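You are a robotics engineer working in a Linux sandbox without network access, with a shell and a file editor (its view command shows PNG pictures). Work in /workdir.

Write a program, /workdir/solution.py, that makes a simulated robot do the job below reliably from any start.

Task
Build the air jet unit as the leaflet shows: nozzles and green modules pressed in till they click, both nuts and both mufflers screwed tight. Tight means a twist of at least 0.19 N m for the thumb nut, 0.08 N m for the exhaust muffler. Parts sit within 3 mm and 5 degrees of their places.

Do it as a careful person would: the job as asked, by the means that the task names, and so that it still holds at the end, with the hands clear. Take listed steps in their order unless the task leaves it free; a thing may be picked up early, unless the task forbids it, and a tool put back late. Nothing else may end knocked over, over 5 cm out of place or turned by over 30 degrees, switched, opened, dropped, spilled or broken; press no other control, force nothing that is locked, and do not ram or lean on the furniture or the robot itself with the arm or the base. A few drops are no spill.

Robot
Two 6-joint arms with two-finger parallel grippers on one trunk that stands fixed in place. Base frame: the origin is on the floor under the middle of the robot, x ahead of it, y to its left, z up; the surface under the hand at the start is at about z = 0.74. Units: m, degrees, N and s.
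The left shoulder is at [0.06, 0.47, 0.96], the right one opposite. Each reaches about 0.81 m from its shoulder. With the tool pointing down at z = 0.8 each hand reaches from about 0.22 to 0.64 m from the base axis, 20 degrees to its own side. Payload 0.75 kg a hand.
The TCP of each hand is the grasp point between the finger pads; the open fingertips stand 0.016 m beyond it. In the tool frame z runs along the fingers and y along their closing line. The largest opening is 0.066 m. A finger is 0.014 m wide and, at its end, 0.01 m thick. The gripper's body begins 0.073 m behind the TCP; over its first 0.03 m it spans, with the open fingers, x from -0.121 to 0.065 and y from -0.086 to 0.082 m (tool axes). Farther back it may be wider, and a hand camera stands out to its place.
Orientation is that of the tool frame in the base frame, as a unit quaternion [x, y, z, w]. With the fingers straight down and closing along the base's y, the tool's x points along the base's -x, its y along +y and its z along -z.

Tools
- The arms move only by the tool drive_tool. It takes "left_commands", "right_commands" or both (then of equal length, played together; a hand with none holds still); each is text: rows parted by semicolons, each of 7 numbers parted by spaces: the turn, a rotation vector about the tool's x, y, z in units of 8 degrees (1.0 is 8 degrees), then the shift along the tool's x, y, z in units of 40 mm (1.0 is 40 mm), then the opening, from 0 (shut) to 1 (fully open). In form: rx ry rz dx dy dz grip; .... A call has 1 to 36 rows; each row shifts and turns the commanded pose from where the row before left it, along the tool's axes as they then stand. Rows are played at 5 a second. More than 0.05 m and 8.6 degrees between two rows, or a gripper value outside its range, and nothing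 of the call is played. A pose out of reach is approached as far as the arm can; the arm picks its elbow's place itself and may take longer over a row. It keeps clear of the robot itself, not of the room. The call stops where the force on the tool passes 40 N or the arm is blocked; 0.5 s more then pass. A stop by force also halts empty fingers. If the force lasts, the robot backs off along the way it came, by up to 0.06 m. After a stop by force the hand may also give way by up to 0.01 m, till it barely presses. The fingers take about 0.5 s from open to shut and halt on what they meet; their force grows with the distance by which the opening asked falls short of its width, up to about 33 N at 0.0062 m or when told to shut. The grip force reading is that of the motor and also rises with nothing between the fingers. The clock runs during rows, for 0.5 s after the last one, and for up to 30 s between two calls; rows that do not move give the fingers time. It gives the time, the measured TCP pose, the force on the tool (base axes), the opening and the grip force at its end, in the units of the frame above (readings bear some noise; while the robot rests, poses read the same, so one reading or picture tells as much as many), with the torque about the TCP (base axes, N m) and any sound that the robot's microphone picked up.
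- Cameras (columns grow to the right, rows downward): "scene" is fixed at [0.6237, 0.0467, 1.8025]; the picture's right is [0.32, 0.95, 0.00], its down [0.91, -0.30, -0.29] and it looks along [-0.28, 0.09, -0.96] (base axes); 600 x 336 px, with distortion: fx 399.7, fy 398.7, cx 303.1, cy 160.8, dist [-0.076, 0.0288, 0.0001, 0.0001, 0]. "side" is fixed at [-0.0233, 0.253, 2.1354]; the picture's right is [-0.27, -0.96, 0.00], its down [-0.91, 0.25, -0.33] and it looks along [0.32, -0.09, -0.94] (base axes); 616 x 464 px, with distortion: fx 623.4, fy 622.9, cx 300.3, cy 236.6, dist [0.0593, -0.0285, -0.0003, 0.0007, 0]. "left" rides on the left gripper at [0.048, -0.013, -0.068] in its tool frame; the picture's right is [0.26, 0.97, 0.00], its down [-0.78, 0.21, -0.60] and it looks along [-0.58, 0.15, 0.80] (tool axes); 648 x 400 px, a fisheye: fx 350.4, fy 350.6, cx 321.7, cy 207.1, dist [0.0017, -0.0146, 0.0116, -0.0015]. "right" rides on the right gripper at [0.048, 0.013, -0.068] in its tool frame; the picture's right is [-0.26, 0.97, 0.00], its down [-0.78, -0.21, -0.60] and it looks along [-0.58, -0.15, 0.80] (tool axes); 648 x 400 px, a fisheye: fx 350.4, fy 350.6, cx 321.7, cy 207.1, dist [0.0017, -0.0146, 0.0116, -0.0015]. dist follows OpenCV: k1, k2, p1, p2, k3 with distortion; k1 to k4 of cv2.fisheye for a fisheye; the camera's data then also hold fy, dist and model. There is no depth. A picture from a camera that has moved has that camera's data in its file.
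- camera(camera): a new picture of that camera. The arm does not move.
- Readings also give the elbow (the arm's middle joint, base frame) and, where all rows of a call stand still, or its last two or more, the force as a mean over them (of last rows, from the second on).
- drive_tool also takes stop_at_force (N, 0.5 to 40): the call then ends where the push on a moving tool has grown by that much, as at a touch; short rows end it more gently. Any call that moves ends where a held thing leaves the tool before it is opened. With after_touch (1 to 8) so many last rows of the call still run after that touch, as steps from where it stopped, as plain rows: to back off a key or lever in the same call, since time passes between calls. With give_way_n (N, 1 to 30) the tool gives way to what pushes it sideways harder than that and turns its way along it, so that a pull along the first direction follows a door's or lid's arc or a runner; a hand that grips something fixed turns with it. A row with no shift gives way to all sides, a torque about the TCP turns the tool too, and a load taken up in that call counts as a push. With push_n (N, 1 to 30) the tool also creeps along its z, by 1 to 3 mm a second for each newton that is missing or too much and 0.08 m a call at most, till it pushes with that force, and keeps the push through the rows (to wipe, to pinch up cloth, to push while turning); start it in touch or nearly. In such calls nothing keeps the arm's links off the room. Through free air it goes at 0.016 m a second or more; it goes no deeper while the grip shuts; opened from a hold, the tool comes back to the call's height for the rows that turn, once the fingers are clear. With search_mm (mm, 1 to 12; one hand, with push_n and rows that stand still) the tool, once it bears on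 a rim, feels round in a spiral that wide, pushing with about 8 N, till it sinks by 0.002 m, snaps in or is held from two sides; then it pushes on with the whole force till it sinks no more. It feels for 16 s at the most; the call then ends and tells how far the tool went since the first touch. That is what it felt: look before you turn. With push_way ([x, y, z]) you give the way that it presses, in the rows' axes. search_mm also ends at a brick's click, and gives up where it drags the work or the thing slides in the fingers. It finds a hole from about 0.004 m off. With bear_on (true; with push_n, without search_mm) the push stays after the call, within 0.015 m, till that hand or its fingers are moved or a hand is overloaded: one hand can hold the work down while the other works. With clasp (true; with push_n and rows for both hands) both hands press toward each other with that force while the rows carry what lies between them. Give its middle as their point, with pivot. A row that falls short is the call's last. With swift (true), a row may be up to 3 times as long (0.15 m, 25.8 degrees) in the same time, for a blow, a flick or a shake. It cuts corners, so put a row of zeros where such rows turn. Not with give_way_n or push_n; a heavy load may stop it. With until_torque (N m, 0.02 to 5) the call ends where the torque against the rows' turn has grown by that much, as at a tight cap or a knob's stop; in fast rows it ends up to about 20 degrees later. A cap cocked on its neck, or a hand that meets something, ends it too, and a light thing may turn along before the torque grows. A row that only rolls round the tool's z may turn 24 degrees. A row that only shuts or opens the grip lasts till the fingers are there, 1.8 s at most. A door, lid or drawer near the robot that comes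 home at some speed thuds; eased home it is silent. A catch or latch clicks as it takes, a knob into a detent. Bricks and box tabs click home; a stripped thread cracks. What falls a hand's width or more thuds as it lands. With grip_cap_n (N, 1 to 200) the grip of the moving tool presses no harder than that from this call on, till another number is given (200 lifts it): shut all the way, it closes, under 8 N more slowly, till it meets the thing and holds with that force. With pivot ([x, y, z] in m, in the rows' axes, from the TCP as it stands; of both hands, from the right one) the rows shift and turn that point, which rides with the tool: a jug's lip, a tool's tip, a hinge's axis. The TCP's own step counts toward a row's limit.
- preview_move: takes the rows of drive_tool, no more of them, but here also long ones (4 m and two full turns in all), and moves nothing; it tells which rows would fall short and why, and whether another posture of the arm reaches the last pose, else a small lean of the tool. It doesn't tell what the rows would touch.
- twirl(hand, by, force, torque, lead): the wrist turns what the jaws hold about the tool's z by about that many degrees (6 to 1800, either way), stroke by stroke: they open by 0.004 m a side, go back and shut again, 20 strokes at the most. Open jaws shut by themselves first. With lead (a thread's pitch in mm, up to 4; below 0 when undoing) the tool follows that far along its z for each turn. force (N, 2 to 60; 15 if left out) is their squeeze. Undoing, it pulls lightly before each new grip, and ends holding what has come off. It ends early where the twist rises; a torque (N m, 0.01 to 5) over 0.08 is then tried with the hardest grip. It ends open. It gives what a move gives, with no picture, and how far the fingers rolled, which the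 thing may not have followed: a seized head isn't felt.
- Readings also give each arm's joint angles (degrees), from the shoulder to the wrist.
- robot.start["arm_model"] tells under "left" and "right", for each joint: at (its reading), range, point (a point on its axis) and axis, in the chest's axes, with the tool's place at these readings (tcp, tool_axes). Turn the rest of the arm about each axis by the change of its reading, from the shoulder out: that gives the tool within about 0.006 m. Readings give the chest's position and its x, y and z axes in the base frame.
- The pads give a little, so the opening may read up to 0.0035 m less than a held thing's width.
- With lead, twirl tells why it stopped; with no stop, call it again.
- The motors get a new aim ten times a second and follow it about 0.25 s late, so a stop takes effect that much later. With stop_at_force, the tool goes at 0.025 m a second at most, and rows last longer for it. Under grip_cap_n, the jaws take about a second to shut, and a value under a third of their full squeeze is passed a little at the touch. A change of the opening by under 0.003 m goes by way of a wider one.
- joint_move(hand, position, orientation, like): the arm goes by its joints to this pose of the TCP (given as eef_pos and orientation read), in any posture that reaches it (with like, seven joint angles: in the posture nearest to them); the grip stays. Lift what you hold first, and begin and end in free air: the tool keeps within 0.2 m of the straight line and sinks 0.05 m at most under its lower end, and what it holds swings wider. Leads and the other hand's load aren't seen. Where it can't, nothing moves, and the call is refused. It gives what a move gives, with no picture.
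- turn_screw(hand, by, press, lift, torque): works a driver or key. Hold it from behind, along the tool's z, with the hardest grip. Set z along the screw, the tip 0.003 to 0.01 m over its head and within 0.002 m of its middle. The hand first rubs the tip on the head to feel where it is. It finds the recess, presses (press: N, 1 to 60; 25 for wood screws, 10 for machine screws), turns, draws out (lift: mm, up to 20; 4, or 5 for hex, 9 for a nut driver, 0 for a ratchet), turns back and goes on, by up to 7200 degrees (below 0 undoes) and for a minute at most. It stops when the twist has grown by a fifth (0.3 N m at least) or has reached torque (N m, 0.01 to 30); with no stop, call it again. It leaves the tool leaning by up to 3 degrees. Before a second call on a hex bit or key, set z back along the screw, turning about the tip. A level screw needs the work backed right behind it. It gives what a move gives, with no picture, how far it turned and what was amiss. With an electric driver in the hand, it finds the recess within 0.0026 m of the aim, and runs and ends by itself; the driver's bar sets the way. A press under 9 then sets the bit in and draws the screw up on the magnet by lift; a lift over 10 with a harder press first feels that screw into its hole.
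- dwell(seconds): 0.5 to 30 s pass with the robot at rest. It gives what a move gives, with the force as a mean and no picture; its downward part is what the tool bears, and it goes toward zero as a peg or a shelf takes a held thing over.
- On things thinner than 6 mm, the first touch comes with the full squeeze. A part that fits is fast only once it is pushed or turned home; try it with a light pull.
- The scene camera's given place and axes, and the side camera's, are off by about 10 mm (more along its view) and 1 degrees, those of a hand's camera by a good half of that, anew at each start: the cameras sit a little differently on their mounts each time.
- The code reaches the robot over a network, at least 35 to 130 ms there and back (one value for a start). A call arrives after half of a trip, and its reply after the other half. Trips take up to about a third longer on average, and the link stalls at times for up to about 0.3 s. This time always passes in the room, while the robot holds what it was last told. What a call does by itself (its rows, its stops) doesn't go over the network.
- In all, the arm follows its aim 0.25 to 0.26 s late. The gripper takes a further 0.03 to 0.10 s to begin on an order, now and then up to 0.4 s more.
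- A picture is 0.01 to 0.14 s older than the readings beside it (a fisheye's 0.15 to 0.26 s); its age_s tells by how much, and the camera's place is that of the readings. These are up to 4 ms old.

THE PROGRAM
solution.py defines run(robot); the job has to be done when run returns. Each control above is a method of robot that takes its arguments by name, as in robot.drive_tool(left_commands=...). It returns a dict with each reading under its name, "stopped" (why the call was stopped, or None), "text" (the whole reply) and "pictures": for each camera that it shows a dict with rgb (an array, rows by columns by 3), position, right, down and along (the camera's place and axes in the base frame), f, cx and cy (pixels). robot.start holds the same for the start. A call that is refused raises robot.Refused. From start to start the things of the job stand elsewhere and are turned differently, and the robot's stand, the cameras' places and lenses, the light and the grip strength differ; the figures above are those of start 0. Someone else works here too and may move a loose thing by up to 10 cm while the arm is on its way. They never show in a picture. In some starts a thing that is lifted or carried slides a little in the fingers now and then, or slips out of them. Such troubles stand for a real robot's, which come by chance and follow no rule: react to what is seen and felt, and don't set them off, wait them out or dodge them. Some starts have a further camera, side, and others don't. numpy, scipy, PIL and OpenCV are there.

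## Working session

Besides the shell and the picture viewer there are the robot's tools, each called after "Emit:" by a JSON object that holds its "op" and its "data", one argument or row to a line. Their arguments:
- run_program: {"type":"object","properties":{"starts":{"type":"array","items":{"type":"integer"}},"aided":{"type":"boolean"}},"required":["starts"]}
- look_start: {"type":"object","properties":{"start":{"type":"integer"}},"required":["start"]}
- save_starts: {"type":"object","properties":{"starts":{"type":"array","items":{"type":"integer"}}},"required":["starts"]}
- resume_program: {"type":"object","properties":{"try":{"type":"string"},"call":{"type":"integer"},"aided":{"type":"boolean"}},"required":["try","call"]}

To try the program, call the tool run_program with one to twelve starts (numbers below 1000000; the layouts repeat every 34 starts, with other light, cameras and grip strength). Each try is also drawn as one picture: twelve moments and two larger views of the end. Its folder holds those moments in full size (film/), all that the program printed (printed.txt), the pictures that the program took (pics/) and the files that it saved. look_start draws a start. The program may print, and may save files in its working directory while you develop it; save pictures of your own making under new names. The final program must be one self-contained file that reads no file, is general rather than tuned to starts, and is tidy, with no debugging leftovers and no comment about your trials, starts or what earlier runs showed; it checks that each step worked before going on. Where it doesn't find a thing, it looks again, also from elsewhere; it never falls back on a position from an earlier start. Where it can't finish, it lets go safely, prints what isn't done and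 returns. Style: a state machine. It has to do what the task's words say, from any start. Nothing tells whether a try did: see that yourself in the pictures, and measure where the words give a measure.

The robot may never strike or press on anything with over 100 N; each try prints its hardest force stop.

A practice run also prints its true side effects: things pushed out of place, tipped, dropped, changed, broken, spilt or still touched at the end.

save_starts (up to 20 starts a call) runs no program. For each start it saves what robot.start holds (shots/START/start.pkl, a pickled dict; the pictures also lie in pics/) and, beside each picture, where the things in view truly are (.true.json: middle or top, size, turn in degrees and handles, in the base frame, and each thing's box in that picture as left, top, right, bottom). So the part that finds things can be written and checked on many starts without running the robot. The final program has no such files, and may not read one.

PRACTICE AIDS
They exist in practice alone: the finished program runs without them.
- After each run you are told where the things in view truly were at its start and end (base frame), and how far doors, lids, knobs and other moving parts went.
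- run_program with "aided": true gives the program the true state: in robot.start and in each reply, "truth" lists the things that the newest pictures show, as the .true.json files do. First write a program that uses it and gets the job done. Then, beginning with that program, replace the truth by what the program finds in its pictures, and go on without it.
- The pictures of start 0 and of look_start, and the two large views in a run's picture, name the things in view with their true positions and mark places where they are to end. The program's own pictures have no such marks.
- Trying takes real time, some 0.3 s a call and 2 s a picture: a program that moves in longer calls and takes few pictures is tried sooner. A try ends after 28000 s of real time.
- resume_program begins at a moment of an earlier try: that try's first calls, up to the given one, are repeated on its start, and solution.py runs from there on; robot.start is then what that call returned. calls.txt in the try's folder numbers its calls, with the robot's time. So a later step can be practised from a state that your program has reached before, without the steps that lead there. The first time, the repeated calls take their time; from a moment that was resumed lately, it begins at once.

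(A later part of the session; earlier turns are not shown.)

```bash
cd /workdir; head -60 runs/030_start199/log.txt | cut -c1-170; cat tools/tcal.py; cat tools/tfind.py; cat tools/pic.py
```

```text
      J 1 l 0 [-18.63  13.69  -4.13   0.03  81.78 -18.52] [ 0.   -0.82 -0.7   0.04 -0.1  -0.  ] 66.1
      J 2 r 0 [ 55.95  35.02 -32.47  -0.05  88.95  55.61] [-0.01 -1.21 -0.51  0.06 -0.15 -0.01] 65.9
STATE survey call 2 t 1.7 fit nozzle
      J 3 l 22 [-88.21 -13.48  42.62   0.    61.02  -0.31] [-0.06 -0.06 -0.06 -0.   -0.32  0.61] 66.1
      J 4 l 0 [-88.23 -13.3   42.63   0.01  61.    -0.18] [-0.04 -0.23 -0.07 -0.01 -0.3   0.48] 66.1
      J 5 r 19 [ 88.55 -13.54  42.29  -0.18  61.25   0.75] [-0.28 -0.87  0.27  0.18 -0.55 -1.05] 65.9
      J 6 r 0 [ 88.57 -13.63  42.75  -0.19  60.88   0.44] [-0.3  -0.78 -0.19  0.19 -0.18 -0.74] 65.9
      J 7 l 1 [-88.2  -13.39  42.91   0.    60.64   0.01] [-0.07 -0.15 -0.35 -0.    0.06  0.29] 66.1
   sighted manifold 0.74 0.46 0.15 280.0
   sighted manifold 0.68 0.34 -0.02 270.0
      J 9 l 17 [-37.99  25.46 -13.08  -0.03  77.37   0.19] [ 0.21 -0.22 -1.13  0.03  0.22 -0.11] 66.1
      J 10 l 0 [-38.04  25.62 -13.25   0.04  77.52   0.13] [ 0.25 -0.39 -0.96 -0.04  0.07 -0.05] 66.1
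   pic 1 call 11 left
   sighted manifold 0.79 0.46 0.13 280.0
   sighted manifold 0.77 0.35 0.12 100.0
   obs manifold 0.67 220 [ -2.48 -21.9   -1.18] [-5.29  2.42 -2.05]
   obs manifold 0.71 226 [-3.19  2.08  2.82] [-4.99  5.11 -1.65]
   obs manifold 0.86 136 [-0.11  8.22 21.77] [-0.65 -0.58 -0.46]
   obs manifold 0.13 35 [32.81  3.69  8.07] [-1.19 -1.15  5.46]
   obs manifold 0.86 136 [-0.11  8.22 21.77] [-0.65 -0.58 -0.46]
found manifold [351.71 122.32] 99.99
   sighted tray 0.82 0.49 -0.13 325.0
   sighted tray 0.49 0.4 -0.07 150.0
      J 12 l 16 [-88.07 -16.2   42.2    0.06  62.78   0.61] [ 0.46 -0.44 -0.37 -0.22 -0.06  0.87] 66.1
      J 13 l 0 [-88.05 -16.21  42.23   0.06  62.76   0.79] [ 0.44 -0.43 -0.4  -0.22 -0.04  0.68] 66.1
      J 14 r 16 [37.75  1.65 25.25  0.53 39.38 -1.12] [ 0.09 -0.03 -1.16 -0.53 -0.43  0.62] 65.9
      J 15 r 0 [37.75  1.98 24.95  0.53 39.36 -1.12] [ 0.09 -0.35 -0.86 -0.53 -0.41  0.62] 65.9
   pic 2 call 16 right
   sighted tray 0.64 0.49 -0.15 330.0
   sighted tray 0.48 0.44 -0.23 325.0
   obs tray 0.98 314 [  7.04 -17.34  -9.91] [-0.46  0.89  2.24]
   obs tray 0.98 332 [ 7.71  8.   -9.87] [-0.49  0.82 -2.76]
   obs tray 0.84 179 [13.23  5.31 -8.69] [-0.26  0.63  2.15]
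   obs tray 0.6 172 [  7.76  14.76 -10.28] [ 0.11  0.73 -2.6 ]
   obs tray 0.98 332 [ 7.71  8.   -9.87] [-0.49  0.82 -2.76]
found tray [ 500.35 -145.74] -32.72
STATE calibrate call 16 t 35.8 fit nozzle
      J 17 r 15 [ 88.17 -11.5   41.73  -0.01  60.42   0.6 ] [ 0.23 -0.53 -0.66  0.08  0.42  0.13] 65.9
      J 18 r 0 [ 88.17 -11.5   41.73  -0.01  60.42   0.6 ] [ 0.23 -0.53 -0.66  0.08  0.42  0.13] 65.9
      J 19 l 14 [-48.81  13.53   3.84  -0.07  72.23   1.37] [ 0.03 -0.4  -0.9  -0.08 -0.22 -0.06] 66.1
      J 20 l 0 [-48.82  13.64   3.64  -0.07  72.31   1.36] [ 0.03 -0.5  -0.71 -0.08 -0.31 -0.05] 66.1
   pic 3 call 21 left
      J 22 l 14 [-53.29  20.59   3.33  -0.22  65.12 -62.26] [-0.27 -0.7  -0.64  0.06 -0.15 -0.7 ] 45.7
      J 23 l 0 [-53.34  20.58   3.32  -0.11  65.08 -62.36] [-0.22 -0.69 -0.63 -0.05 -0.11 -0.61] 45.7
   pic 4 call 24 left
      J 25 l 22 [-45.34  19.85   4.32  -0.08  65.39  64.64] [ 0.26 -1.48 -0.54 -0.08 -0.16  0.71] 25.9
      J 26 l 0 [-45.34  19.79   4.36  -0.08  65.4   64.65] [ 0.25 -1.43 -0.58 -0.08 -0.17  0.7 ] 25.9
   pic 5 call 27 left
      J 28 l 15 [-49.3    5.6   24.2   -0.17  39.31   1.13] [-0.35 -1.31 -0.33  0.01 -0.05 -0.16] 9.8
      J 29 l 0 [-49.34   5.59  24.21  -0.15  39.31   1.08] [-0.31 -1.3  -0.34 -0.01 -0.05 -0.12] 9.8
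   pic 6 call 30 left
      J 31 l 23 [ -53.13   27.26   -6.1    -0.15   68.05 -122.71] [-0.23 -0.54 -0.86 -0.01 -0.04 -0.  ] 65.5
      J 32 l 0 [ -53.13   27.29   -6.18   -0.15   68.09 -122.71] [-0.22 -0.58 -0.78 -0.01 -0.08  0.  ] 65.5
   pic 7 call 33 left
      J 34 l 23 [-53.94  40.67 -38.45  -0.07  62.88   1.36] [-0.13 -0.87 -0.38 -0.09 -0.51  0.27] 65.5
      J 35 l 0 [-53.94  40.72 -38.52  -0.08  62.38   1.41] [-0.13 -0.92 -0.31 -0.08 -0.01  0.21] 65.5
   pic 8 call 36 left
mount left 0.88 [ 0.54  1.   -2.72 -0.15  0.85 -0.01]
      J 37 l 18 [-86.89 -15.53  41.59  -0.12  63.21   1.38] [-0.69 -1.3   0.53 -0.04 -0.1  -0.19] 65.5
      J 38 l 0 [-87.28 -16.03  42.19  -0.12  63.11   1.48] [-0.31 -0.8  -0.07 -0.04 -0.   -0.3 ] 65.5
import sys; sys.path[:0]=['/workdir/src','/workdir/tools']
from pic import *
import h_sight,k_bench
LOGS=[]
h_sight.log=lambda *a:LOGS.append(a); k_bench.log=lambda *a:LOGS.append(a)
def setup(run,which=0):
    L=open(f'/workdir/runs/{run}/log.txt').read().split('\n')
    k=[i for i,l in enumerate(L) if l.startswith('STATE calibrate')][which]
    b=Bench.__new__(Bench); b.belief=Belief(); b.arms=[]
    for name in SIDES:
        a=Arm.__new__(Arm); a.belief,a.name,a.side,a.load=b.belief,name,SIDES[name],None
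        a.shoulder=np.array([.06,.47*a.side,.96]); a.errors,a.wander=b.belief.add(JOINT_ERROR),b.belief.add(WANDER); a.joints=np.zeros(6); a.width=.066
        l=next(l for l in L[k:] if l.startswith('mount '+name)); a.mount=nominal_mount(a.side)@nudge(nums(l)[1:]*np.repeat([MM,DEG],3))
        b.arms.append(a)
    b.things=[Thing(b.belief,MANIFOLD,[]),Thing(b.belief,TRAY,[Part(kind,at) for kind,at in TRAY_SEATS])]
    for t in b.things:
        v=nums([l for l in L[:k] if l.startswith('found '+t.kind.name)][-1]); t.put(flat(v[0]*MM,v[1]*MM,TABLE,v[2]*DEG),8,6)
    P=[p for p in pics(run) if p.endswith(('left','right')) and not p.split('/')[-1].startswith('000')]
    shots=[];J={}
    for l in L[:k]+L[k:]:
        if re.match(r' +J ',l): J[l.split()[2]]=nums(l)
        if l is L[k] : shots=[]; on=True
        if l.startswith('   pic ') and 'on' in dir():
            hand=l.split()[-1]; arm=b.arms[hand=='right']; v=J[hand[0]]
            near,far=sorted(b.things,key=lambda t:norm((t.at()[:3,3]-arm.shoulder)[:2]))
            shots.append((arm,far if len(shots)%6==5 else near,load(P[int(l.split()[1])-1]),v[2:8]*DEG,v[-1]*MM))
            if len(shots)==12: break
    return b,shots
if __name__=='__main__':
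    for run in sys.argv[1:]:
        run,_,w=run.partition(':')
        b,shots=setup(run,int(w or 0)); LOGS.clear()
        ok=b.agree(shots)
        passes=[i for i,a in enumerate(LOGS) if a[0]=='offsets']
        sc=[a[2] for a in LOGS[passes[-2]:passes[-1]] if a[0]=='   obs']
        print(run,ok,len(passes),' '.join('%2d'%min(99,s*100) for s in sc),np.round(b.arms[0].offsets()/DEG,1),np.round(b.arms[1].offsets()/DEG,1),flush=True)
"""Ranks of the true places among the sightings in saved overhead pictures."""
import sys,builtins; sys.path[:0]=['/workdir/tools']
SC=[]
from pic import *
import i_find
i_find.log=lambda *a: SC.append(a) if a[0].strip()=='sighted' else None
from truth import things
NAMES={'valve manifold':MANIFOLD,'solenoid valve':VALVE}
ov=json.load(open('/tmp/ov.json'))
if 'start' in sys.argv: ov={p.split('/')[3]:p[:-4] for p in glob.glob('/workdir/shots/*/pics/*scene.png')}
def kind_of(n):
    for w,k in (('manifold',MANIFOLD),('valve',VALVE),('bar',BAR),('nut',NUT),('tray',TRAY)):
        if w in n: return k
want=[KINDS[a] for a in sys.argv[1:] if a in KINDS] or [MANIFOLD,TRAY]
for s,p in sorted(ov.items(),key=lambda e:int(e[0])):
    pic=load(p); T=things(int(s)%34); line='%3s'%s
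    for kind in want:
        th=Thing(Belief(),kind,[] if kind is MANIFOLD else [Part(k,a) for k,a in TRAY_SEATS] if kind is TRAY else None)
        SC.clear(); c=sightings(pic,pic.given,(),th,0.2)
        true=[t for t in T if kind_of(t['name']) is kind and abs(t['centre'][1]-0.2)<0.6]
        if kind is TRAY: true=[dict(centre=np.mean([t['centre'] for t in T if t['name']=='air nozzle'],0))]
        line+=' | %s '%kind.name
        for k,(at,sc) in enumerate(zip(c,SC)):
            ok=any(norm(at[:2,3]-t['centre'][:2])<0.05 and (not kind.turns or kind in (TRAY,VALVE) or abs(wrap(yaw_of(at)/DEG-t['yaw'],kind.turns))<20) for t in true)
            line+=('[%.2f] ' if ok else '%.2f ')%sc[2]
        line+='(%d)'%len(true)
    print(line)
import sys,json,glob; sys.path[:0]=['/workdir/src','/workdir/tools']
from k_bench import *
from PIL import Image
from sheet import sheet
def load(path):
    j=json.load(open(path+'.json')); j['rgb']=np.array(Image.open(path+'.png').convert('RGB')); return Picture(j)
def pics(run,cam=''):
    return sorted((p[:-4] for p in glob.glob(f'/workdir/runs/{run}/pics/*{cam}.png')),key=lambda p:int(p.split('/')[-1].split('_')[0]))
def flatview(p,known=np.zeros((0,3))):
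    v=TopView(p,p.given,TABLE)
    t=bare_table(v,known)
    im=np.clip(v.rgb[...,::-1]*255*v.seen[...,None],0,255).astype(np.uint8).copy()
    c,_=cv2.findContours(t,cv2.RETR_LIST,cv2.CHAIN_APPROX_NONE); cv2.drawContours(im,c,-1,(0,255,255),1)
    return np.ascontiguousarray(im[::-1,::-1])
import re
KINDS={k.name:k for k in (NOZZLE,VALVE,BAR,NUT,MODULE,MUFFLER,MANIFOLD,TRAY)}
def nums(l): return np.array(re.findall(r'-?\d+\.?\d*(?:e-?\d+)?',l),float)
def shot_of(run,number):
    """picture, approximate true camera pose, tool, width, manifold pose for the run's hand picture of that number"""
    L=open(f'/workdir/runs/{run}/log.txt').read().split('\n')
    mounts={l.split()[1]:nominal_mount(SIDES[l.split()[1]])@nudge(nums(l)[1:]*np.repeat([MM,DEG],3)) for l in L if l.startswith('mount')}
    o=nums([l for l in L if l.startswith('offsets')][-1]); off=dict(left=o[:6]*DEG,right=o[6:12]*DEG)
    yaw=nums([l for l in L if l.startswith('found manifold')][0])[2]*DEG
    k=next(i for i,l in enumerate(L) if l.startswith('   pic %d '%number)); hand=L[k].split()[-1]
    j=[l for l in L[:k] if re.match(r' +J \d+ '+hand[0],l)][-1]; v=nums(j)
    tool=forward(np.array([.06,.47*SIDES[hand],.96]),v[2:8]*DEG+off[hand])
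    P=[p for p in pics(run) if p.endswith(('left','right')) and not p.split('/')[-1].startswith('000')]
    return load(P[number-1]),tool@mounts[hand],tool,v[-1]*MM,flat(o[12]*MM,o[13]*MM,TABLE,yaw),mounts[hand]
def unit_bodies(at,upto): return [Body(MANIFOLD.solids,at)]+[Body(k.solids,at@s) for k,s in UNIT_SEATS[:upto]]
```

```bash
cd /workdir; cat src/b_vision.py; cat src/f_world.py; cat src/e_parts.py
```

```text
from a_geom import *


# --------------------------------------------------------------- pictures

PAINTS = {name: np.array(rgb) for name, rgb in dict(
    grey=(0.60, 0.60, 0.60), dark=(0.20, 0.20, 0.20), white=(0.68, 0.68, 0.68),
    brass=(0.55, 0.42, 0.15), orange=(0.58, 0.28, 0.14), red=(0.66, 0.24, 0.22),
    green=(0.20, 0.50, 0.28), blue=(0.20, 0.34, 0.60), finger=(0.18, 0.18, 0.18)).items()}


def contrast(inside, outside):
    """Colour weights under which the step from one paint to the other measures 1."""
    step = PAINTS[inside] - PAINTS.get(outside, PAINTS[inside])
    hue = step - step.mean()
    if norm(step) < 0.2:
        return np.zeros(3)
    weights = hue + step.mean() * (0.1 if norm(hue) > 0.1 else 1.0)
    return weights / (weights @ step)


CONTRAST = np.array([[contrast(a, b) for b in [*PAINTS, None]] for a in PAINTS])
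BRIGHTNESS = np.array([rgb.mean() for rgb in PAINTS.values()])
PAINT_INDEX = {name: k for k, name in enumerate([*PAINTS, None])}


class Picture:
    """One picture, balanced so that the table is a neutral grey, with its lens."""

    def __init__(self, shot):
        rgb = shot["rgb"].astype(np.float32)
        self.size = np.array(rgb.shape[1::-1])
        self.marks = []  # DEV
        self.focal = np.array([shot["f"], shot.get("fy", shot["f"])])
        self.centre = np.array([shot["cx"], shot["cy"]])
        self.fisheye = shot.get("model") == "fisheye"
        dist = np.r_[np.ravel(shot.get("dist", [])), np.zeros(5)]
        self.bend = dist[:4] if self.fisheye else np.r_[dist[:2], dist[4], 0]
        self.given = pose(shot["position"], np.c_[shot["right"], shot["down"], shot["along"]])
        self.given[:3, :3] = Rotation.from_matrix(self.given[:3, :3]).as_matrix()
        few = rgb[::4, ::4].reshape(-1, 3)
        if not self.fisheye:
            ahead = self.project(apply(inv(self.given), lattice((0.3, 0.58), (-0.2, 0.45), TABLE, 0.01)))
            few = rgb[tuple(ahead[self.inside(ahead)].astype(int).T[::-1])]
        level = few.mean(1)
        plain = (np.ptp(few, axis=1) < 0.3 * level) & (level > 0.55 * np.percentile(level, 90)) & (level < 240)
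        grey = np.median(few[plain] if plain.sum() > 50 else few, axis=0)
        self.rgb = rgb * (0.6 / np.maximum(grey, 20)).astype(np.float32)

    def stretch(self, r):
        s = np.minimum(r * r, 2.0)
        return 1 + s * (self.bend[0] + s * (self.bend[1] + s * (self.bend[2] + s * self.bend[3])))

    def project(self, points):
        """Pixels of points given in the camera's frame."""
        off = np.hypot(points[..., 0], points[..., 1]) + 1e-12
        r = np.arctan2(off, points[..., 2]) if self.fisheye else off / np.maximum(points[..., 2], 1e-3)
        return points[..., :2] * (r * self.stretch(r) / off)[..., None] * self.focal + self.centre

    def rays(self, pixels):
        """Unit rays, in the camera's frame, through pixels."""
        q = (np.asarray(pixels, float) - self.centre) / self.focal
        seen = np.linalg.norm(q, axis=-1) + 1e-12
        r = seen
        for _ in range(4):
            r = seen / self.stretch(r)
        angle = r if self.fisheye else np.arctan(r)
        return np.concatenate([q * (np.sin(angle) / seen)[..., None], np.cos(angle)[..., None]], -1)

    def inside(self, pixels, margin=3):
        return ((pixels >= margin) & (pixels <= self.size - 1 - margin)).all(-1)

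    def sample(self, pixels):
        """Colours at an array of pixels with two leading dimensions."""
        return cv2.remap(self.rgb, pixels.astype(np.float32), None, cv2.INTER_LINEAR, borderMode=cv2.BORDER_REPLICATE)

    def slopes(self, blur):
        """Colour gradients at that blur, scaled so that a clean step of 1 measures about 1."""
        soft = cv2.GaussianBlur(self.rgb, (0, 0), blur)
        gain = 2.5 * math.hypot(blur, 1.2) / 8
        return np.dstack([cv2.Sobel(soft, -1, 1, 0), cv2.Sobel(soft, -1, 0, 1)]) * gain


Body = namedtuple("Body", "solids at")
Fit = namedtuple("Fit", "step spread score count")


def first_hits(bodies, eye, rays):
    """For each ray the depth and the paint of what it meets first, the table by default."""
    depth = np.full(len(rays), np.inf)
    paint = np.full(len(rays), PAINT_INDEX["grey"])
    for solids, at in bodies:
        local_eye, local_rays = apply(inv(at), eye), rays @ at[:3, :3]
        for solid in solids:
            d = solid.hit(local_eye, local_rays)
            nearer = d < depth
            depth[nearer], paint[nearer] = d[nearer], PAINT_INDEX[solid.paint]
    return depth, paint


class Outline:
    """The colour edges that some bodies should show in a picture, once moved by a step about a pivot."""

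    def __init__(self, picture, camera, bodies, others, pivot, step, gap=3.0):
        self.picture, self.pivot = picture, inv(camera) @ pivot
        move = pivot @ nudge(step) @ inv(pivot)
        bodies = [Body(solids, move @ at) for solids, at in bodies]
        eye = camera[:3, 3]
        found = [(np.zeros((0, 3)),) * 3 + (np.zeros(0, int),)]
        for solids, at in bodies:
            local_eye = apply(inv(at), eye)
            for solid in solids:
                if solid.traced:
                    p, way, out = solid.outline(local_eye)
                    found.append((apply(at, p), way @ at[:3, :3].T, out @ at[:3, :3].T,
                                  np.full(len(p), PAINT_INDEX[solid.paint])))
        points, ways, outs, paints = (np.concatenate(part) for part in zip(*found))
        pixels, ahead, outside = (picture.project(apply(inv(camera), points + d * 1e-4)) for d in (0, ways, outs))
        normals = unit(ahead - pixels)[:, ::-1] * [1, -1]
        normals *= np.sign(((outside - pixels) * normals).sum(1))[:, None]
        keep = np.flatnonzero(picture.inside(pixels, 4))
        cell = (np.floor(pixels[keep] / gap) @ [1, 1000] * 10 + paints[keep]) * 2 + (normals[keep] @ [0.6, 0.8] > 0)
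        keep = keep[np.unique(cell, return_index=True)[1]]
        points, pixels, normals, paints = points[keep], pixels[keep], normals[keep], paints[keep]
        probes = np.vstack([pixels - normals * 1.2, pixels + normals * 0.5, pixels + normals * 2.5])
        depth, paint = first_hits([*bodies, *others], eye, picture.rays(probes) @ camera[:3, :3].T)
        depth, paint = depth.reshape(3, -1), paint.reshape(3, -1)
        far = np.linalg.norm(points - eye, axis=1)
        weights = CONTRAST[paints, paint[1]]
        keep = ((paint[0] == paints) & (paint[1] == paint[2]) & (depth.min(0) > far - 12 * MM)
                & (depth[1] > far - 1.5 * MM) & weights.any(1))
        self.points = apply(inv(move @ pivot), points[keep])
        self.normals, self.weights = normals[keep], weights[keep]
        self.brightness = (BRIGHTNESS[paints[keep]] + BRIGHTNESS[paint[1, keep]]) / 2

    def pixels(self, step):
        return self.picture.project(apply(self.pivot @ nudge(step), self.points))

    def linear(self, step):
        """The pixels after a step, and their derivatives by that step."""
        at = [self.pixels(step + d) for d in np.vstack([np.zeros(6), np.eye(6) * 1e-5])]
        return at[0], np.stack([(a - at[0]) * 1e5 for a in at[1:]], -1)

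    def scan(self, step, spread):
        """The best step on a grid of those shifts along x and y and turns about z that the spread allows."""
        some = slice(None, None, max(1, len(self.points) // 160))
        probe = (self.normals[some, :, None] * self.weights[some, None, :]).reshape(-1, 6).astype(np.float32)
        slope = np.abs(self.linear(step)[1][some])
        sigma = np.sqrt(np.diag(spread))
        reach, turn = 2.5 * sigma[:2].max(), 2.5 * sigma[5]
        per_metre = np.median(slope[:, :, :2].max((1, 2)))
        per_radian = np.percentile(slope[:, :, 5].max(1), 80)
        if max(reach * per_metre, turn * per_radian) < 6:
            return step
        blur = max(1.5, reach * per_metre / 16)
        slopes = self.picture.slopes(blur)
        shifts = np.linspace(-reach, reach, 2 * math.ceil(reach * per_metre / blur / 1.3) + 1)
        turns = np.linspace(-turn, turn, 2 * min(10, int(turn * per_radian / blur / 2 + 0.5)) + 1)
        grid = np.stack(np.meshgrid(shifts, shifts, [0.0]), -1).reshape(-1, 3)
        best = (-np.inf, step)
        for yaw in turns - turns.mean():
            turned = step + [0, 0, 0, 0, 0, yaw]
            pixels = self.picture.project(apply(self.pivot, apply(nudge(turned), self.points[some]) + grid[:, None]))
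            u, v = np.moveaxis(np.clip(np.rint(pixels), 0, self.picture.size - 1).astype(int), -1, 0)
            strength = -np.einsum("hnk,nk->hn", slopes[v, u], probe) * self.picture.inside(pixels)
            score = np.clip(strength, -0.2, 0.6).mean(1)
            score -= 0.004 * (((grid / sigma[:3]) ** 2).sum(1) + (yaw / sigma[5]) ** 2)
            k = score.argmax()
            if score[k] > best[0]:
                best = (score[k], turned + np.r_[grid[k], 0, 0, 0])
        return best[1]

    def edges(self, step, reach):
        """Along each normal: how far off the likeliest edge lies, how strong it is, and how a step moves it."""
        pixels, slope = self.linear(step)
        run = np.arange(-reach - 2.0, reach + 2.01, 0.5)
        line = pixels[:, None] + self.normals[:, None] * run[:, None]
        side = (self.normals[:, ::-1] * [1, -1])[:, None]
        colours = sum(self.picture.sample(line + side * k) for k in (-1, 0, 1)) / 3
        shadow = np.clip(colours.mean((1, 2)) / self.brightness, 0.35, 1.0)
        level = np.einsum("nsk,nk->ns", colours, self.weights / shadow[:, None])
        drop = (level[:, :-6] + level[:, 1:-5] - level[:, 5:-1] - level[:, 6:]) * 0.7
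        run = run[3:-3]
        mid = drop[:, 1:-1]
        peaks = np.where((mid >= drop[:, :-2]) & (mid > drop[:, 2:]), mid, 0)
        k = (np.minimum(peaks, 1.0) * np.exp(-0.5 * (run[1:-1] / reach) ** 2)).argmax(1)
        rows = np.arange(len(k))
        before, peak, after = drop[rows, k], drop[rows, k + 1], drop[rows, k + 2]
        fine = np.clip(0.5 * (after - before) / np.maximum(2 * peak - before - after, 1e-6), -1, 1)
        strength = peaks[rows, k] * self.picture.inside(pixels)
        return run[k + 1] + 0.5 * fine, strength, np.einsum("nk,nkj->nj", self.normals, slope)


def weakest_share(ways, found):
    """The share of the edges that were found, among those that face the worst way: a bar's sides alone don't place it."""
    some, every = (rows.T @ rows + 2 * np.eye(3) for rows in (ways[found], ways))
    return np.linalg.eigvals(np.linalg.solve(every, some)).real.min()


def match(picture, camera, bodies, others, pivot, spread, start=np.zeros(6), search=True):
    """The step about the pivot that lays the bodies best on the picture; spread is its covariance beforehand."""
    step, prior = np.array(start, float), np.linalg.inv(spread)
    traced_at = None
    for reach in (0, 8, 5, 3, 2.5) if search else (5, 3, 2.5):
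        if traced_at is None or np.abs(outline.pixels(step) - outline.pixels(traced_at)).max() > 6:
            outline, traced_at = Outline(picture, camera, bodies, others, pivot, step), step
        if len(outline.points) < 8:
            return Fit(step, spread, 0.0, 0)
        if not reach:
            step = outline.scan(step, spread)
            continue
        offset, strength, slope = outline.edges(step, reach)
        trust = np.clip((strength - 0.12) / 0.4, 0, 1)
        change = np.zeros(6)
        for scale in (1.0, 0.6, 0.4, 0.3, 0.3):
            weight = trust / (1 + ((offset - slope @ change) / (scale * reach)) ** 2) ** 2 / 2
            known = slope.T @ (slope * weight[:, None]) + prior
            change = np.linalg.solve(known, slope.T @ (weight * offset) - prior @ step)
        step = step + change
    good = (np.abs(offset - slope @ change) < 1.3) & (strength > 0.2)
    picture.marks.append((outline.pixels(step), good))  # DEV
    share = min(good.mean(), 2 * weakest_share(unit(slope[:, :3]), good))
    return Fit(step, np.linalg.inv(known), float(share), int(good.sum()))


def spread_of(shift, turn):
    """A step's covariance from its likely shifts (mm) and turns (degrees), one or three of each."""
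    return np.diag(np.r_[np.broadcast_to(shift, 3) * MM, np.broadcast_to(turn, 3) * DEG] ** 2)
from e_parts import *


# ------------------------------------------------------ what is known of the bench

class Setback(Exception):
    """A step did not go as planned."""


class Hindered(Setback):
    """A hand could not do its work in the pose that was planned for it."""


class Belief:
    """A Kalman filter over the arms' joint errors and the places of the things."""

    def __init__(self):
        self.mean, self.spread = np.zeros(0), np.zeros((0, 0))

    def add(self, sigma):
        index = np.arange(len(sigma)) + len(self.mean)
        self.mean, self.spread = np.pad(self.mean, (0, len(sigma))), np.pad(self.spread, (0, len(sigma)))
        self.loosen(index, sigma)
        return index

    def loosen(self, index, sigma):
        self.spread[index, index] += np.square(sigma)

    def doubt(self, index, sigma, keep=0.0):
        """Forgets all but a share of the certainty about some states."""
        self.spread[index] *= keep
        self.spread[:, index] *= keep
        self.loosen(index, np.multiply(sigma, math.sqrt(1 - keep ** 2)))

    def fade(self, index, sigma, keep):
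        self.mean[index] *= keep
        self.doubt(index, sigma, keep)

    def forecast(self, measure, index, noise):
        """For a step that is a function of the states at index: its covariance, and the filter's gain."""
        slope = np.zeros((6, len(self.mean)))
        for k in index:
            changed = self.mean.copy()
            changed[k] += 1e-5
            slope[:, k] = measure(changed) * 1e5
        spread = slope @ self.spread @ slope.T + noise
        return spread, self.spread @ slope.T @ np.linalg.inv(spread)

    def learn(self, spread, gain, fit):
        self.mean = self.mean + gain @ fit.step
        self.spread = self.spread - gain @ (spread - fit.spread) @ gain.T
        self.spread = (self.spread + self.spread.T) / 2


class Part:
    """One of the pieces to be fitted, with its pose on the thing that it belongs to."""

    def __init__(self, kind, at=np.eye(4)):
        self.kind, self.at, self.seated = kind, at, False


class Thing:
    """What rests on the table in one piece: the manifold or the tray with their parts, or a single part."""

    def __init__(self, belief, kind, parts=None):
        self.belief, self.kind, self.index = belief, kind, belief.add(np.zeros(3))
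        self.single, self.hard_to_see = parts is None, False
        self.solids, self.parts = ([], [Part(kind)]) if self.single else (kind.solids, parts)

    def put(self, at, shift, turn):
        """Takes it to be at that pose, give or take so many mm and degrees."""
        self.belief.mean[self.index] = at[0, 3], at[1, 3], yaw_of(at)
        self.belief.doubt(self.index, [shift * MM, shift * MM, turn * DEG])

    def loosen(self, shift, turn):
        self.belief.loosen(self.index, [shift * MM, shift * MM, turn * DEG])

    def at(self, mean=None):
        x, y, yaw = (self.belief.mean if mean is None else mean)[self.index]
        return flat(x, y, TABLE, yaw)

    def bodies(self, at=None, but=None):
        at = self.at() if at is None else at
        return [Body(self.solids, at)] + [Body(part.kind.solids, at @ part.at) for part in self.parts if part is not but]


def corners_of(bodies):
    return np.vstack([apply(at, solid.corners) for solids, at in bodies for solid in solids])
from d_hand import *


# -------------------------------------------------------------- the parts

PITCHES, STUDS, ROWS = (-63, -21, 21, 63), (-105, 105), (-69, -23, 23, 69)

# A part's frame lies in the middle of its foot; lengths are in millimetres, angles in degrees.
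#   turns: after this turn it looks the same (0 if it is round)
#   tips:  how high on it the fingertips reach
#   holds: where it can be gripped: x, y, the tool's turn, the width there, a price
#   rim:   how far above its seat it first meets the manifold
#   entry: how far above its seat it comes to rest when it is lowered into the mouth
#   twist: the torque that counts as tight (N m)
Kind = namedtuple("Kind", "name solids turns tips holds rim entry fastening twist", defaults=[None] * 6)

NOZZLE = Kind("nozzle", [rod(0, 0, 0, 10, 8, "orange"), rod(0, 0, 10, 26, 14, "orange"),
                         rod(0, 0, 26, 39, 14, "orange", top=6.2), dot(0, 0, 39, 3, "dark")],
              0, 14, [(0, 0, 0, 14, 0)], 9, 5.8, "click")
VALVE = Kind("valve", [box(0, 11.8, 0, 23.1, 23.8, 36, "blue"), box(0, -18, 0, 31.8, 23.1, 23.6, "dark"),
                       dot(0, -18.2, 33.4, 6.1, "red")],
             360, 8, [(0, 8, 90, 24, 0), (0, 8, -90, 24, 0), (0, 0, 0, 60, 1.5), (0, 0, 180, 60, 1.5)], 6, 0, "pins")
BAR = Kind("bar", [box(0, 0, 0, 10, 236.6, 17.9, "red"), *(dot(x, 0, 10, 7.6, "dark") for x in STUDS)],
           180, 4, [(x, 0, 0, 18, (x / 40) ** 2) for x in (0, -42, 42)], 22, 9, "studs")
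NUT = Kind("nut", [rod(0, 0, 0, 6, 14, "brass"), rod(0, 0, 6, 16, 25.3, "brass"), *(dot(0, 0, z, 7, "dark") for z in (-0.05, 16))],
           0, 5, [(0, 0, 0, 26, 0)], 12, 5.8, "thread", 0.19)
MODULE = Kind("module", [box(0, 0, 0, 8, 12, 20, "dark"), box(0, 0, 8, 35.3, 19.1, 27.2, "green"),
                         dot(0, 0, 36, 3.6, "brass")],
              180, 17, [(0, 0, 90, 20, 0), (0, 0, 0, 28, 0)], 7.3, 6, "click")
MUFFLER = Kind("muffler", [rod(0, 0, 0, 7, 9.6, "dark"), rod(0, 0, 7, 11.6, 17.8, "dark"),
                           rod(0, 0, 11.6, 35, 17, "white"), rod(0, 0, 35, 37, 17, "white", top=14)],
               0, 17, [(0, 0, 0, 17, 0)], 7, 3, "thread", 0.08)

MANIFOLD = Kind("manifold", [
    box(0, 0, 0, 22, 270, 150, "grey", traced=False), box(0, -53, 22, 30.2, 164, 34, "dark"),
    *(rod(x, 62, 22, 31, 14.6, "brass") for x in PITCHES), *(rod(x, 62, 31, 32.9, 13.8, "dark") for x in PITCHES),
    *(rod(x, -45, 22, 29.2, 17.6, "brass") for x in (-116, 116)), *(dot(x, -45, 29.2, 10.4, "dark") for x in (-116, 116)),
    *(dot(x, 18, 22.1, 8.8, "dark") for x in PITCHES), *(dot(x, 18, 22.2, 6.1, "grey") for x in PITCHES),
    *(rod(x, 18, 22, 67, 6, None, traced=False) for x in STUDS)], 360)
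TRAY = Kind("tray", [
    box(-5, 0, 0, 13.9, 150, 180, "grey", traced=False), *(dot(50, y, 13.9, 10.6, "dark") for y in (-46, 46)),
    *(dot(0, y, 13.9, 9.2, "dark") for y in ROWS), *(box(-55, y, 13.9, 13.95, 21.4, 13.4, "dark") for y in ROWS)], 360)


def spot(x, y, z, yaw=0):
    return flat(x * MM, y * MM, z * MM, yaw * DEG)


# Where the parts stand in the tray, and where they are to end on the manifold, in the leaflet's order.
TRAY_SEATS = [*((NOZZLE, spot(0, y, 4)) for y in ROWS), *((MODULE, spot(-55, y, 6, 90)) for y in ROWS),
              *((MUFFLER, spot(50, y, 7)) for y in (-46, 46))]
UNIT_SEATS = [*((NOZZLE, spot(x, 62, 24)) for x in PITCHES), *((VALVE, spot(x, 6, 22)) for x in PITCHES),
              (BAR, spot(0, 18, 45.3)), *((NUT, spot(x, 18, 55.1)) for x in STUDS),
              *((MODULE, spot(x, -53, 22.9)) for x in PITCHES), *((MUFFLER, spot(x, -45, 22.3)) for x in (-116, 116))]
# Flat corners of the manifold where a small part can stand while it changes hands.
UNIT_LEDGES = [spot(x, y, 22) for x in (-118, -100, 100, 118) for y in (56, -15)]
```

```bash
cd /workdir; ls runs/030_start199 | head -20; ls runs/030_start202 | head -30; grep -v "   J \|   pic " runs/030_start202/log.txt | head -80 | cut -c1-190
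```

```text
bench.pkl
calls.txt
film
film.png
log.txt
o001_p.jpg
o002_p.jpg
o003_p.jpg
o004_p.jpg
o005_p.jpg
o006_p.jpg
o007_p.jpg
o008_p.jpg
o009_p.jpg
o010_p.jpg
o011_p.jpg
o012_p.jpg
o013_p.jpg
o014_p.jpg
o015_p.jpg
bench.pkl
calls.txt
film
film.png
log.txt
o001_p.jpg
o002_p.jpg
o003_p.jpg
o004_p.jpg
o005_p.jpg
o006_p.jpg
o007_p.jpg
o008_p.jpg
o009_p.jpg
o010_p.jpg
o011_p.jpg
o012_p.jpg
o013_p.jpg
o014_p.jpg
o015_p.jpg
o016_p.jpg
o017_p.jpg
o018_p.jpg
o019_p.jpg
o020_p.jpg
o021_p.jpg
o022_p.jpg
o023_p.jpg
o024_p.jpg
o025_p.jpg
STATE survey call 2 t 1.7 fit nozzle
   sighted manifold 0.71 0.44 0.18 260.0
   sighted manifold 0.59 0.33 0.19 85.0
   sighted manifold 0.77 0.47 0.19 260.0
   sighted manifold 0.71 0.36 0.21 85.0
   obs manifold 0.99 465 [20.68  4.43  4.08] [ 2.54 -1.3  -1.63]
   obs manifold 0.99 465 [-3.35  0.42  4.09] [ 2.66 -1.2  -1.61]
   obs manifold 0.23 183 [2.21 4.42 3.8 ] [ 1.   -0.73 -7.01]
   obs manifold 0.1 30 [4.68 2.71 5.92] [ 0.38 -0.86  0.53]
   obs manifold 0.12 33 [34.81 -4.14 -2.45] [-0.78 -3.72 -4.09]
   obs manifold 0.99 465 [20.68  4.43  4.08] [ 2.54 -1.3  -1.63]
found manifold [454.9  175.95] -100.45
   sighted tray 0.7 0.42 -0.09 355.0
   sighted tray 0.48 0.31 -0.08 175.0
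   sighted tray 0.8 0.44 -0.11 355.0
   sighted tray 0.51 0.32 -0.1 175.0
   obs tray 0.99 394 [ 16.39 -24.32   0.16] [-4.36 -0.54 -0.87]
   obs tray 0.99 409 [ 0.43 -0.26  0.09] [-4.24 -0.52 -0.84]
   obs tray 0.69 260 [ 8.32  3.06 -2.77] [-3.65 -0.7  -0.48]
   obs tray 0.75 299 [ 7.85 46.17  3.63] [-4.1  -0.94 -0.8 ]
   obs tray 0.99 409 [ 0.43 -0.26  0.09] [-4.24 -0.52 -0.84]
found tray [ 442.05 -102.38] -9.98
STATE calibrate call 16 t 37.1 fit nozzle
mount left 0.95 [ 2.14 -7.36 -0.44  0.26  0.23 -0.38]
mount right 0.94 [ 2.51 -2.68  9.83 -0.61  0.38  0.01]
   obs manifold 0.99 450 [-5.62  5.7  -4.78] [0.43 0.54 0.54]
   obs manifold 0.99 403 [-0.48 -1.79  0.58] [-0.16 -0.05  0.09]
   obs manifold 0.99 320 [ 0.97  1.51 -0.28] [ 0.1  -0.14 -0.02]
   obs manifold 0.99 286 [-1.03  1.01 -0.93] [ 0.25 -0.11 -0.04]
   obs manifold 0.97 481 [ 0.81 -1.87  0.66] [-0.29 -0.17 -0.01]
   obs tray 0.97 384 [-14.81   4.91   1.75] [-0.19  0.05  2.43]
   obs tray 0.79 240 [ 14.58 -39.54  -4.51] [-1.02 -0.6  -2.36]
   obs tray 0.9 266 [ 1.09  3.   -0.85] [ 0.24 -0.25 -0.07]
   obs tray 0.71 274 [-5.41 -4.58 -1.3 ] [-0.35  0.31 -0.14]
   obs tray 0.73 125 [-1.32  2.1   1.11] [ 0.4   0.23 -0.08]
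   obs tray 0.79 298 [ 0.03  3.35 -0.9 ] [ 0.24 -0.16  0.19]
   obs manifold 0.03 11 [ 1.26 -0.2   0.43] [ 0.03 -0.05  0.  ]
offsets [-0.93  0.21 -0.2  -2.83 -0.91 -1.61] [ 1.99  0.96 -2.06  3.99 -1.75  1.68] [449.27 169.05] [ 421.41 -103.76] 1
   obs manifold 0.99 439 [ 0.25  1.56 -0.31] [ 0.08  0.09 -0.03]
   obs manifold 0.99 399 [-1.69 -1.93  0.26] [-0.12  0.01  0.08]
   obs manifold 0.99 313 [ 1.64  1.17 -0.47] [ 0.13 -0.16 -0.02]
   obs manifold 1.0 290 [-0.66  0.28 -0.43] [ 0.14 -0.08 -0.04]
   obs manifold 0.97 486 [ 0.21 -1.73  0.35] [-0.25 -0.16 -0.02]
   obs tray 0.98 381 [0.37 1.61 1.45] [-0.15  0.05 -1.14]
   obs tray 0.8 221 [-0.48 -4.26  0.11] [0.04 0.09 1.29]
   obs tray 0.89 279 [ 1.26  3.27 -0.57] [ 0.07 -0.16 -0.09]
   obs tray 0.7 255 [-4.94 -3.15 -0.9 ] [-0.18  0.27 -0.08]
   obs tray 0.76 140 [0.25 3.34 2.3 ] [ 0.5   0.12 -0.11]
   obs tray 0.79 295 [-0.98  1.71 -1.28] [ 0.06 -0.03  0.19]
   obs manifold 0.03 10 [ 1.12 -0.19  0.37] [ 0.03 -0.04  0.  ]
offsets [-0.71  0.44 -0.62 -2.81 -0.71 -1.9 ] [ 1.9   1.6  -3.25  3.93 -1.1   1.09] [451.22 169.81] [ 424.26 -102.88] 1
   overview 1.0 127 [-6.61 11.68 -4.91] [ 0.01 -0.02  0.8 ]
STATE take_stock call 56 t 123.1 fit nozzle
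   sighted valve 0.94 0.61 0.29 300.0
   sighted valve 0.92 0.39 0.44 45.0
   sighted valve 0.85 0.62 0.29 315.0
   sighted valve 0.8 0.53 0.36 285.0
   obs valve 0.98 141 [ 3.42  0.73 -0.67] [0.05 0.04 4.91]
   obs valve 0.99 136 [ 0.46 -1.92 -0.77] [  0.07   0.05 -10.01]
   obs valve 0.96 94 [ 1.39 -0.73 -0.2 ] [ 0.01  0.02 -0.8 ]
   obs valve 0.43 58 [-3.06  0.77 -0.22] [0.01 0.03 4.69]
   obs valve 0.45 62 [ 0.31 -2.15 -0.33] [  0.01   0.04 -15.52]
   obs valve 0.98 141 [ 3.42  0.73 -0.67] [0.05 0.04 4.91]
found valve [616.54 285.74] -55.13
   sighted valve 0.94 0.61 0.29 300.0
   sighted valve 0.92 0.39 0.44 45.0
   sighted valve 0.89 0.39 0.44 45.0
   sighted valve 0.78 0.56 0.48 90.0
   obs valve 0.93 128 [1.08 6.47 0.14] [ 0.02 -0.01 -1.17]
   obs valve 0.94 134 [1.12 2.46 0.07] [ 0.02 -0.   -1.14]
   obs valve 0.53 67 [4.6  4.12 0.51] [-0.01 -0.07 -1.11]
   obs valve 0.14 11 [-1.31 -3.42 -0.07] [-0.01  0.    8.66]
   obs valve 0.18 17 [19.44 -5.93  2.19] [-0.01 -0.18 -2.42]
   obs valve 0.94 134 [1.12 2.46 0.07] [ 0.02 -0.   -1.14]
found valve [388.99 446.61] 43.86
   sighted valve 0.94 0.61 0.29 300.0
   sighted valve 0.92 0.39 0.44 45.0
   sighted valve 0.82 0.54 0.36 285.0
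   sighted valve 0.79 0.56 0.47 90.0
   obs valve 0.79 99 [ 3.25  4.43 -0.39] [ 0.04  0.02 -1.19]
```

View /workdir/runs/030_start199/o001_p.jpg

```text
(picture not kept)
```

```bash
cd /workdir; cat src/g_arm.py; cat src/_dev.py; ls runs | wc -l; ls runs | tail -70 | tr '\n' ' '; ls runs/030_start199/pics | head -12
```

```text
from f_world import *


# ---------------------------------------------------------------- an arm

JOINT_ERROR = np.array([2.0, 1.5, 1.5, 2.5, 3.0, 3.0]) * DEG
WANDER = np.full(6, 0.12 * DEG)
STILL = np.zeros(6)


def lag(joints, way):
    """How far each joint's command must lead it, against weight and friction, to move it that way."""
    out = (about(1, joints[1]) @ (UPPER_ARM + about(1, joints[2])[:, 0] * FOREARM))[0] - 0.45
    sag = np.array([0.0, -1.03 - 2.74 * out, -0.5, 0.0, -0.05, 0.0])
    friction = np.array([0.27, 0.70 + 1.32 * out, 0.47, 0.19, 0.15, 0.3])
    return (sag + friction * way) * DEG


class Arm:
    """One arm, driven by true poses: it allows for the joints' errors and for their friction."""

    def __init__(self, robot, belief, name):
        self.robot, self.belief, self.name, self.side = robot, belief, name, SIDES[name]
        start = robot.start
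        self.shoulder = np.array(start["chest position"]) + np.array([0.06, 0.47 * self.side, 0]) @ start["chest axes"]
        self.errors, self.wander = belief.add(JOINT_ERROR), belief.add(WANDER)
        self.joints, self.load, self.grip = None, None, 1.0
        self.bias, self.stopped, self.snapped, self.failed_at = np.zeros(6), None, False, []
        self.note(start)
        self.aim = self.read
        self.mount = nominal_mount(self.side)
        self.given_mount = inv(self.read) @ Picture(start["pictures"][name]).given

    def note(self, reply):
        """Takes in the readings of a reply."""
        self.reply = reply
        self.read = pose(reply[self.name + "_eef_pos"], Rotation.from_quat(reply[self.name + "_orientation"]).as_matrix())
        self.width = reply[self.name + "_width"]
        self.twist = -float(np.array(reply[self.name + "_wrist_torque"]) @ self.read[:3, 2])
        self.force = np.array(reply[self.name + "_contact_force"])
        self.snapped |= any("heard" in line and ("snap" in line or "click" in line) for line in reply["text"].splitlines())
        joints = inverse(self.shoulder, self.read)
        if self.joints is not None:
            self.belief.fade(self.wander, WANDER, math.exp(-0.05 - norm(joints - self.joints) / (15 * DEG)))
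        self.joints = joints
        return reply

    def offsets(self, mean=None):
        mean = self.belief.mean if mean is None else mean
        return mean[self.errors] + mean[self.wander]

    def tool(self, mean=None):
        """Where the tool truly is."""
        return forward(self.shoulder, self.joints + self.offsets(mean))

    def camera(self, mean=None):
        return self.tool(mean) @ self.mount

    def shoot(self):
        picture = Picture(self.robot.camera(camera=self.name)["pictures"][self.name])
        self.joints = inverse(self.shoulder, picture.given @ inv(self.given_mount))
        shot(self, picture)  # DEV
        return picture

    def drive(self, steps, **options):
        """Plays steps of the commanded pose at the present opening; False if they were cut short."""
        for k in range(0, len(steps), 36):
            rows = ";".join(row(step, self.grip) for step in steps[k:k + 36])
            reply = self.note(self.robot.drive_tool(**{self.name + "_commands": rows}, **options))
            for step in steps[k:k + 36]:
                self.aim = self.aim @ nudge(step)
            log("      J", self.robot.n, self.name[0], len(steps), self.joints / DEG, (inverse(self.shoulder, self.aim) - self.joints) / DEG, self.width / MM)  # DEV
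            self.stopped = reply["stopped"]
            cut = bool(self.stopped) or "out of reach" in reply["text"]
            if cut or "push_n" in options:
                log("   STOP", self.name, self.force, extra(reply))  # DEV
                self.relax()
            if self.load and self.width < 4 * MM:
                raise Setback("the %s has left the fingers" % self.load.kind.name)
            if cut:
                return False
        return True

    def command(self, joints, way):
        """The pose to command so that the joints, moving that way, come to these angles."""
        return forward(self.shoulder, joints + lag(joints, way) + self.bias)

    def relax(self):
        """Commands the pose that the arm is in; after a stop or a push the commanded pose is not known."""
        self.aim = self.command(self.joints, 0)
        self.restate()

    def restate(self):
        """Commands the aim outright: over many rows the commanded pose strays from their sum."""
        try:
            self.note(self.robot.joint_move(hand=self.name, like=self.reply[self.name + "_joint angles"],
                                            position=self.aim[:3, 3].tolist(),
                                            orientation=Rotation.from_matrix(self.aim[:3, :3]).as_quat().tolist()))
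            log("      J", self.robot.n, self.name[0], 0, self.joints / DEG, (inverse(self.shoulder, self.aim) - self.joints) / DEG, self.width / MM)  # DEV
        except self.robot.Refused:
            log("   restate refused")  # DEV
            self.drive([STILL] * 2)

    def play(self, course, ways, rest=0, free=True, **options):
        """Drives the joints along a course of angles, each led by what it needs to move its way."""
        aim, steps = self.aim, []
        for joints, way in zip(course, ways):
            end = self.command(joints, way)
            step = step_of(inv(aim) @ end)
            for left in range(1 + int(max(norm(step[:3]) / 0.049, norm(step[3:]) / (8.5 * DEG))), 0, -1):
                steps.append(step_of(inv(aim) @ end) / left)
                aim = aim @ nudge(steps[-1])
        if not self.drive(steps + [STILL] * rest, **options):
            return False
        if len(steps) > 10 and free:
            self.restate()
        if free:
            short = (course[-1] - self.joints) * (np.abs(ways[-1]) == 1)
            self.bias = np.clip(self.bias + 0.45 * short, -1.5 * DEG, 1.5 * DEG)
        return True

    def go(self, *targets, stride=0.035, **options):
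        """Moves the tool in straight lines through true poses."""
        offsets, start, course = self.offsets(), self.tool(), [self.joints]
        for target in targets:
            turn = np.abs(inverse(self.shoulder, target) - inverse(self.shoulder, start))
            count = max(1, math.ceil(norm((target - start)[:3, 3]) / stride),
                        math.ceil(max(norm(spin_vector(inv(start) @ target)), abs(turn[5]) - abs(turn[0])) / (7.5 * DEG)))
            poses = [glide(self.shoulder, start, target, (k + 1) / count) for k in range(count)]
            course += [inverse(self.shoulder, within_reach(self.shoulder, T)) - offsets for T in poses]
            start = target
        ways, way = [], np.zeros(6)
        for move in np.diff(course, axis=0):
            way = np.where(np.abs(move) > 0.05 * DEG, np.sign(move), way)
            ways.append(way)
        return self.play(course, ways[:1] + ways, **options)

    def move(self, *targets, **options):
        """Goes through free air."""
        if not self.go(*targets, **options):
            raise Hindered("the %s hand was stopped on its way" % self.name)

    def miss(self, target, point=(0, 0, 0)):
        """How far a point of the tool, and the tool's attitude, are from a target, in the base frame."""
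        tool = self.tool()
        return np.r_[apply(target, point) - apply(tool, point), spin_vector(target @ inv(tool))]

    def settle(self, target, point=(0, 0, 0), within=(0.8, 1.5, 0.7), tries=5):
        """Creeps to a true pose till it misses by less than so many mm sideways, mm upward and degrees of roll.

        The stiff big joints go first; the last millimetres are left to the wrist.
        """
        target = within_reach(self.shoulder, target)
        for k in range(tries + 1):
            miss = self.miss(target, point)
            short = inverse(self.shoulder, target) - self.offsets() - self.joints
            wrist_miss = wrist_of(target) - wrist_of(self.tool())
            coarse = norm(wrist_miss[:2]) > 3 * MM or abs(miss[2]) > within[1] * MM
            if not coarse and norm(miss[:2]) < within[0] * MM and abs(miss[5]) < within[2] * DEG:
                log("   settled", k, miss[:3] / MM, miss[3:] / DEG)  # DEV
                return True
            if k == tries:
                log("   unsettled", miss[:3] / MM, miss[3:] / DEG)  # DEV
                return False
            if coarse:
                way = np.where(np.abs(short) > 0.08 * DEG, np.sign(short), 0)
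            else:
                tool, joints = self.tool(), self.joints + self.offsets()
                turned = [forward(self.shoulder, joints + np.eye(6)[j] * 1e-5) for j in (3, 4, 5)]
                slope = np.array([[*(apply(T, point) - apply(tool, point))[:2], spin_vector(T @ inv(tool))[2]] for T in turned])
                short = np.r_[0, 0, 0, np.linalg.solve(slope.T * 1e5, miss[[0, 1, 5]])]
                way = np.r_[0, 0.6, 0, np.where(np.abs(short[3:]) > 0.05 * DEG, np.sign(short[3:]), 0)]
            if not self.play([self.joints + short], [way], rest=1):
                return False

    def set_opening(self, width):
        """The opening, in mm, that the next rows ask for."""
        self.grip = float(np.clip(width * MM / FULL_OPENING, 0, 1))

    def open_to(self, width):
        self.load = None
        self.set_opening(width)
        self.drive([STILL] * 2)

    def shut_on(self, width, **options):
        """Shuts the fingers; True if they hold something of that width."""
        self.set_opening(0)
        self.drive([STILL], **options)
        log("   shut", self.width / MM, self.reply[self.name + "_finger_force"], self.force)  # DEV
        return width - 4.5 < self.width / MM < width + 2.5

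    def load_at(self):
        return self.tool() @ self.load.at

    def shades(self):
        """The bodies on this hand that hide others from its camera."""
        fingers = Body(finger_shades(self.width), self.tool())
        return [fingers, Body(self.load.kind.solids, self.load_at())] if self.load else [fingers]
import pickle, time, os
import numpy as np, cv2
DATA = []
np.set_printoptions(suppress=True, linewidth=200)
LOG = {}
def log(*a):
    if 'f' not in LOG: LOG['f'] = open('log.txt', 'w')
    print(*[np.round(x, 2) if isinstance(x, (np.ndarray, float, np.floating)) else x for x in a], file=LOG['f'], flush=True)
def say(*a):
    log(*a); print(*[np.round(x, 2) if isinstance(x, (np.ndarray, float, np.floating)) else x for x in a], flush=True)
def extra(reply):
    return ' | '.join(l for l in reply['text'].split('\n') if l and not l.startswith(('left_', 'right_', 'chest', 't:', 'left joints', 'right joints', 'truth')))
COUNT = [0]
def overlay(picture, tag, scale=1.0):
    im = np.clip(picture.rgb[..., ::-1] * 255, 0, 255).astype(np.uint8)
    if scale != 1: im = cv2.resize(im, None, fx=scale, fy=scale, interpolation=cv2.INTER_CUBIC)
    im = np.ascontiguousarray(im)
    for pixels, good in picture.marks:
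        for u, k in zip(pixels, good):
            cv2.circle(im, tuple(int(v) for v in ((u + .5) * scale - .5) * 16), 12, (0, 255, 0) if k else (255, 0, 255), -1, cv2.LINE_AA, 4)
    if tag: cv2.imwrite('o%03d_%s.jpg' % (getattr(picture, 'number', 0), tag), im, [1, 85])
    return im
class Spy:
    """Counts calls and keeps what is needed to look at the pictures offline."""
    def __init__(s, robot): s.r, s.start, s.n, s.t, s.truth = robot, robot.start, 0, 0, None
    def __getattr__(s, name):
        f = getattr(s.r, name)
        def call(**k):
            r = f(**k); s.n += 1; s.t = r.get('t', s.t); s.truth = r.get('truth', s.truth)
            if 'heard' in r['text']: log('      [%d]' % s.n, [l for l in r['text'].split('\n') if 'heard' in l])
            return r
        return call
SHOTS = []
def shot(arm, picture):
    if SHOTS: overlay(SHOTS.pop(), 'p')
    COUNT[0] += 1; picture.number = COUNT[0]; SHOTS.append(picture)
    log('   pic', picture.number, 'call', arm.robot.n if hasattr(arm.robot, 'n') else 0, arm.name)
def dump(job):
    b = job.bench
    pickle.dump(dict(overview=b.overview.__dict__, error=b.overview_error, known=b.known, things=[(t.kind.name, t.at()) for t in b.things]), open('bench.pkl', 'wb'))
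123
021_start27 021_start28 021_start30 022_start29 022_start45 022_start46 022_start49 022_start50 022_start52 022_start54 022_start55 022_start57 022_start58 022_start61 022_start66 023_start46 024_start13 024_start16 024_start22 024_start6 025_start100 025_start68 025_start69 025_start74 025_start79 025_start80 025_start83 025_start85 025_start86 025_start90 025_start95 025_start97 026_start104 026_start105 026_start106 026_start107 026_start108 026_start109 026_start110 026_start111 026_start112 026_start113 026_start124 026_start129 027_start22 028_start22 029_start149 029_start150 029_start152 029_start155 029_start156 029_start157 029_start158 029_start159 029_start160 029_start161 029_start162 029_start164 030_start150 030_start155 030_start157 030_start162 030_start170 030_start171 030_start188 030_start199 030_start200 030_start201 030_start202 030_start203 000_left.json
000_left.png
000_right.json
000_right.png
000_scene.json
000_scene.png
000_side.json
000_side.png
010_scene.json
010_scene.png
014_left.json
014_left.png
```

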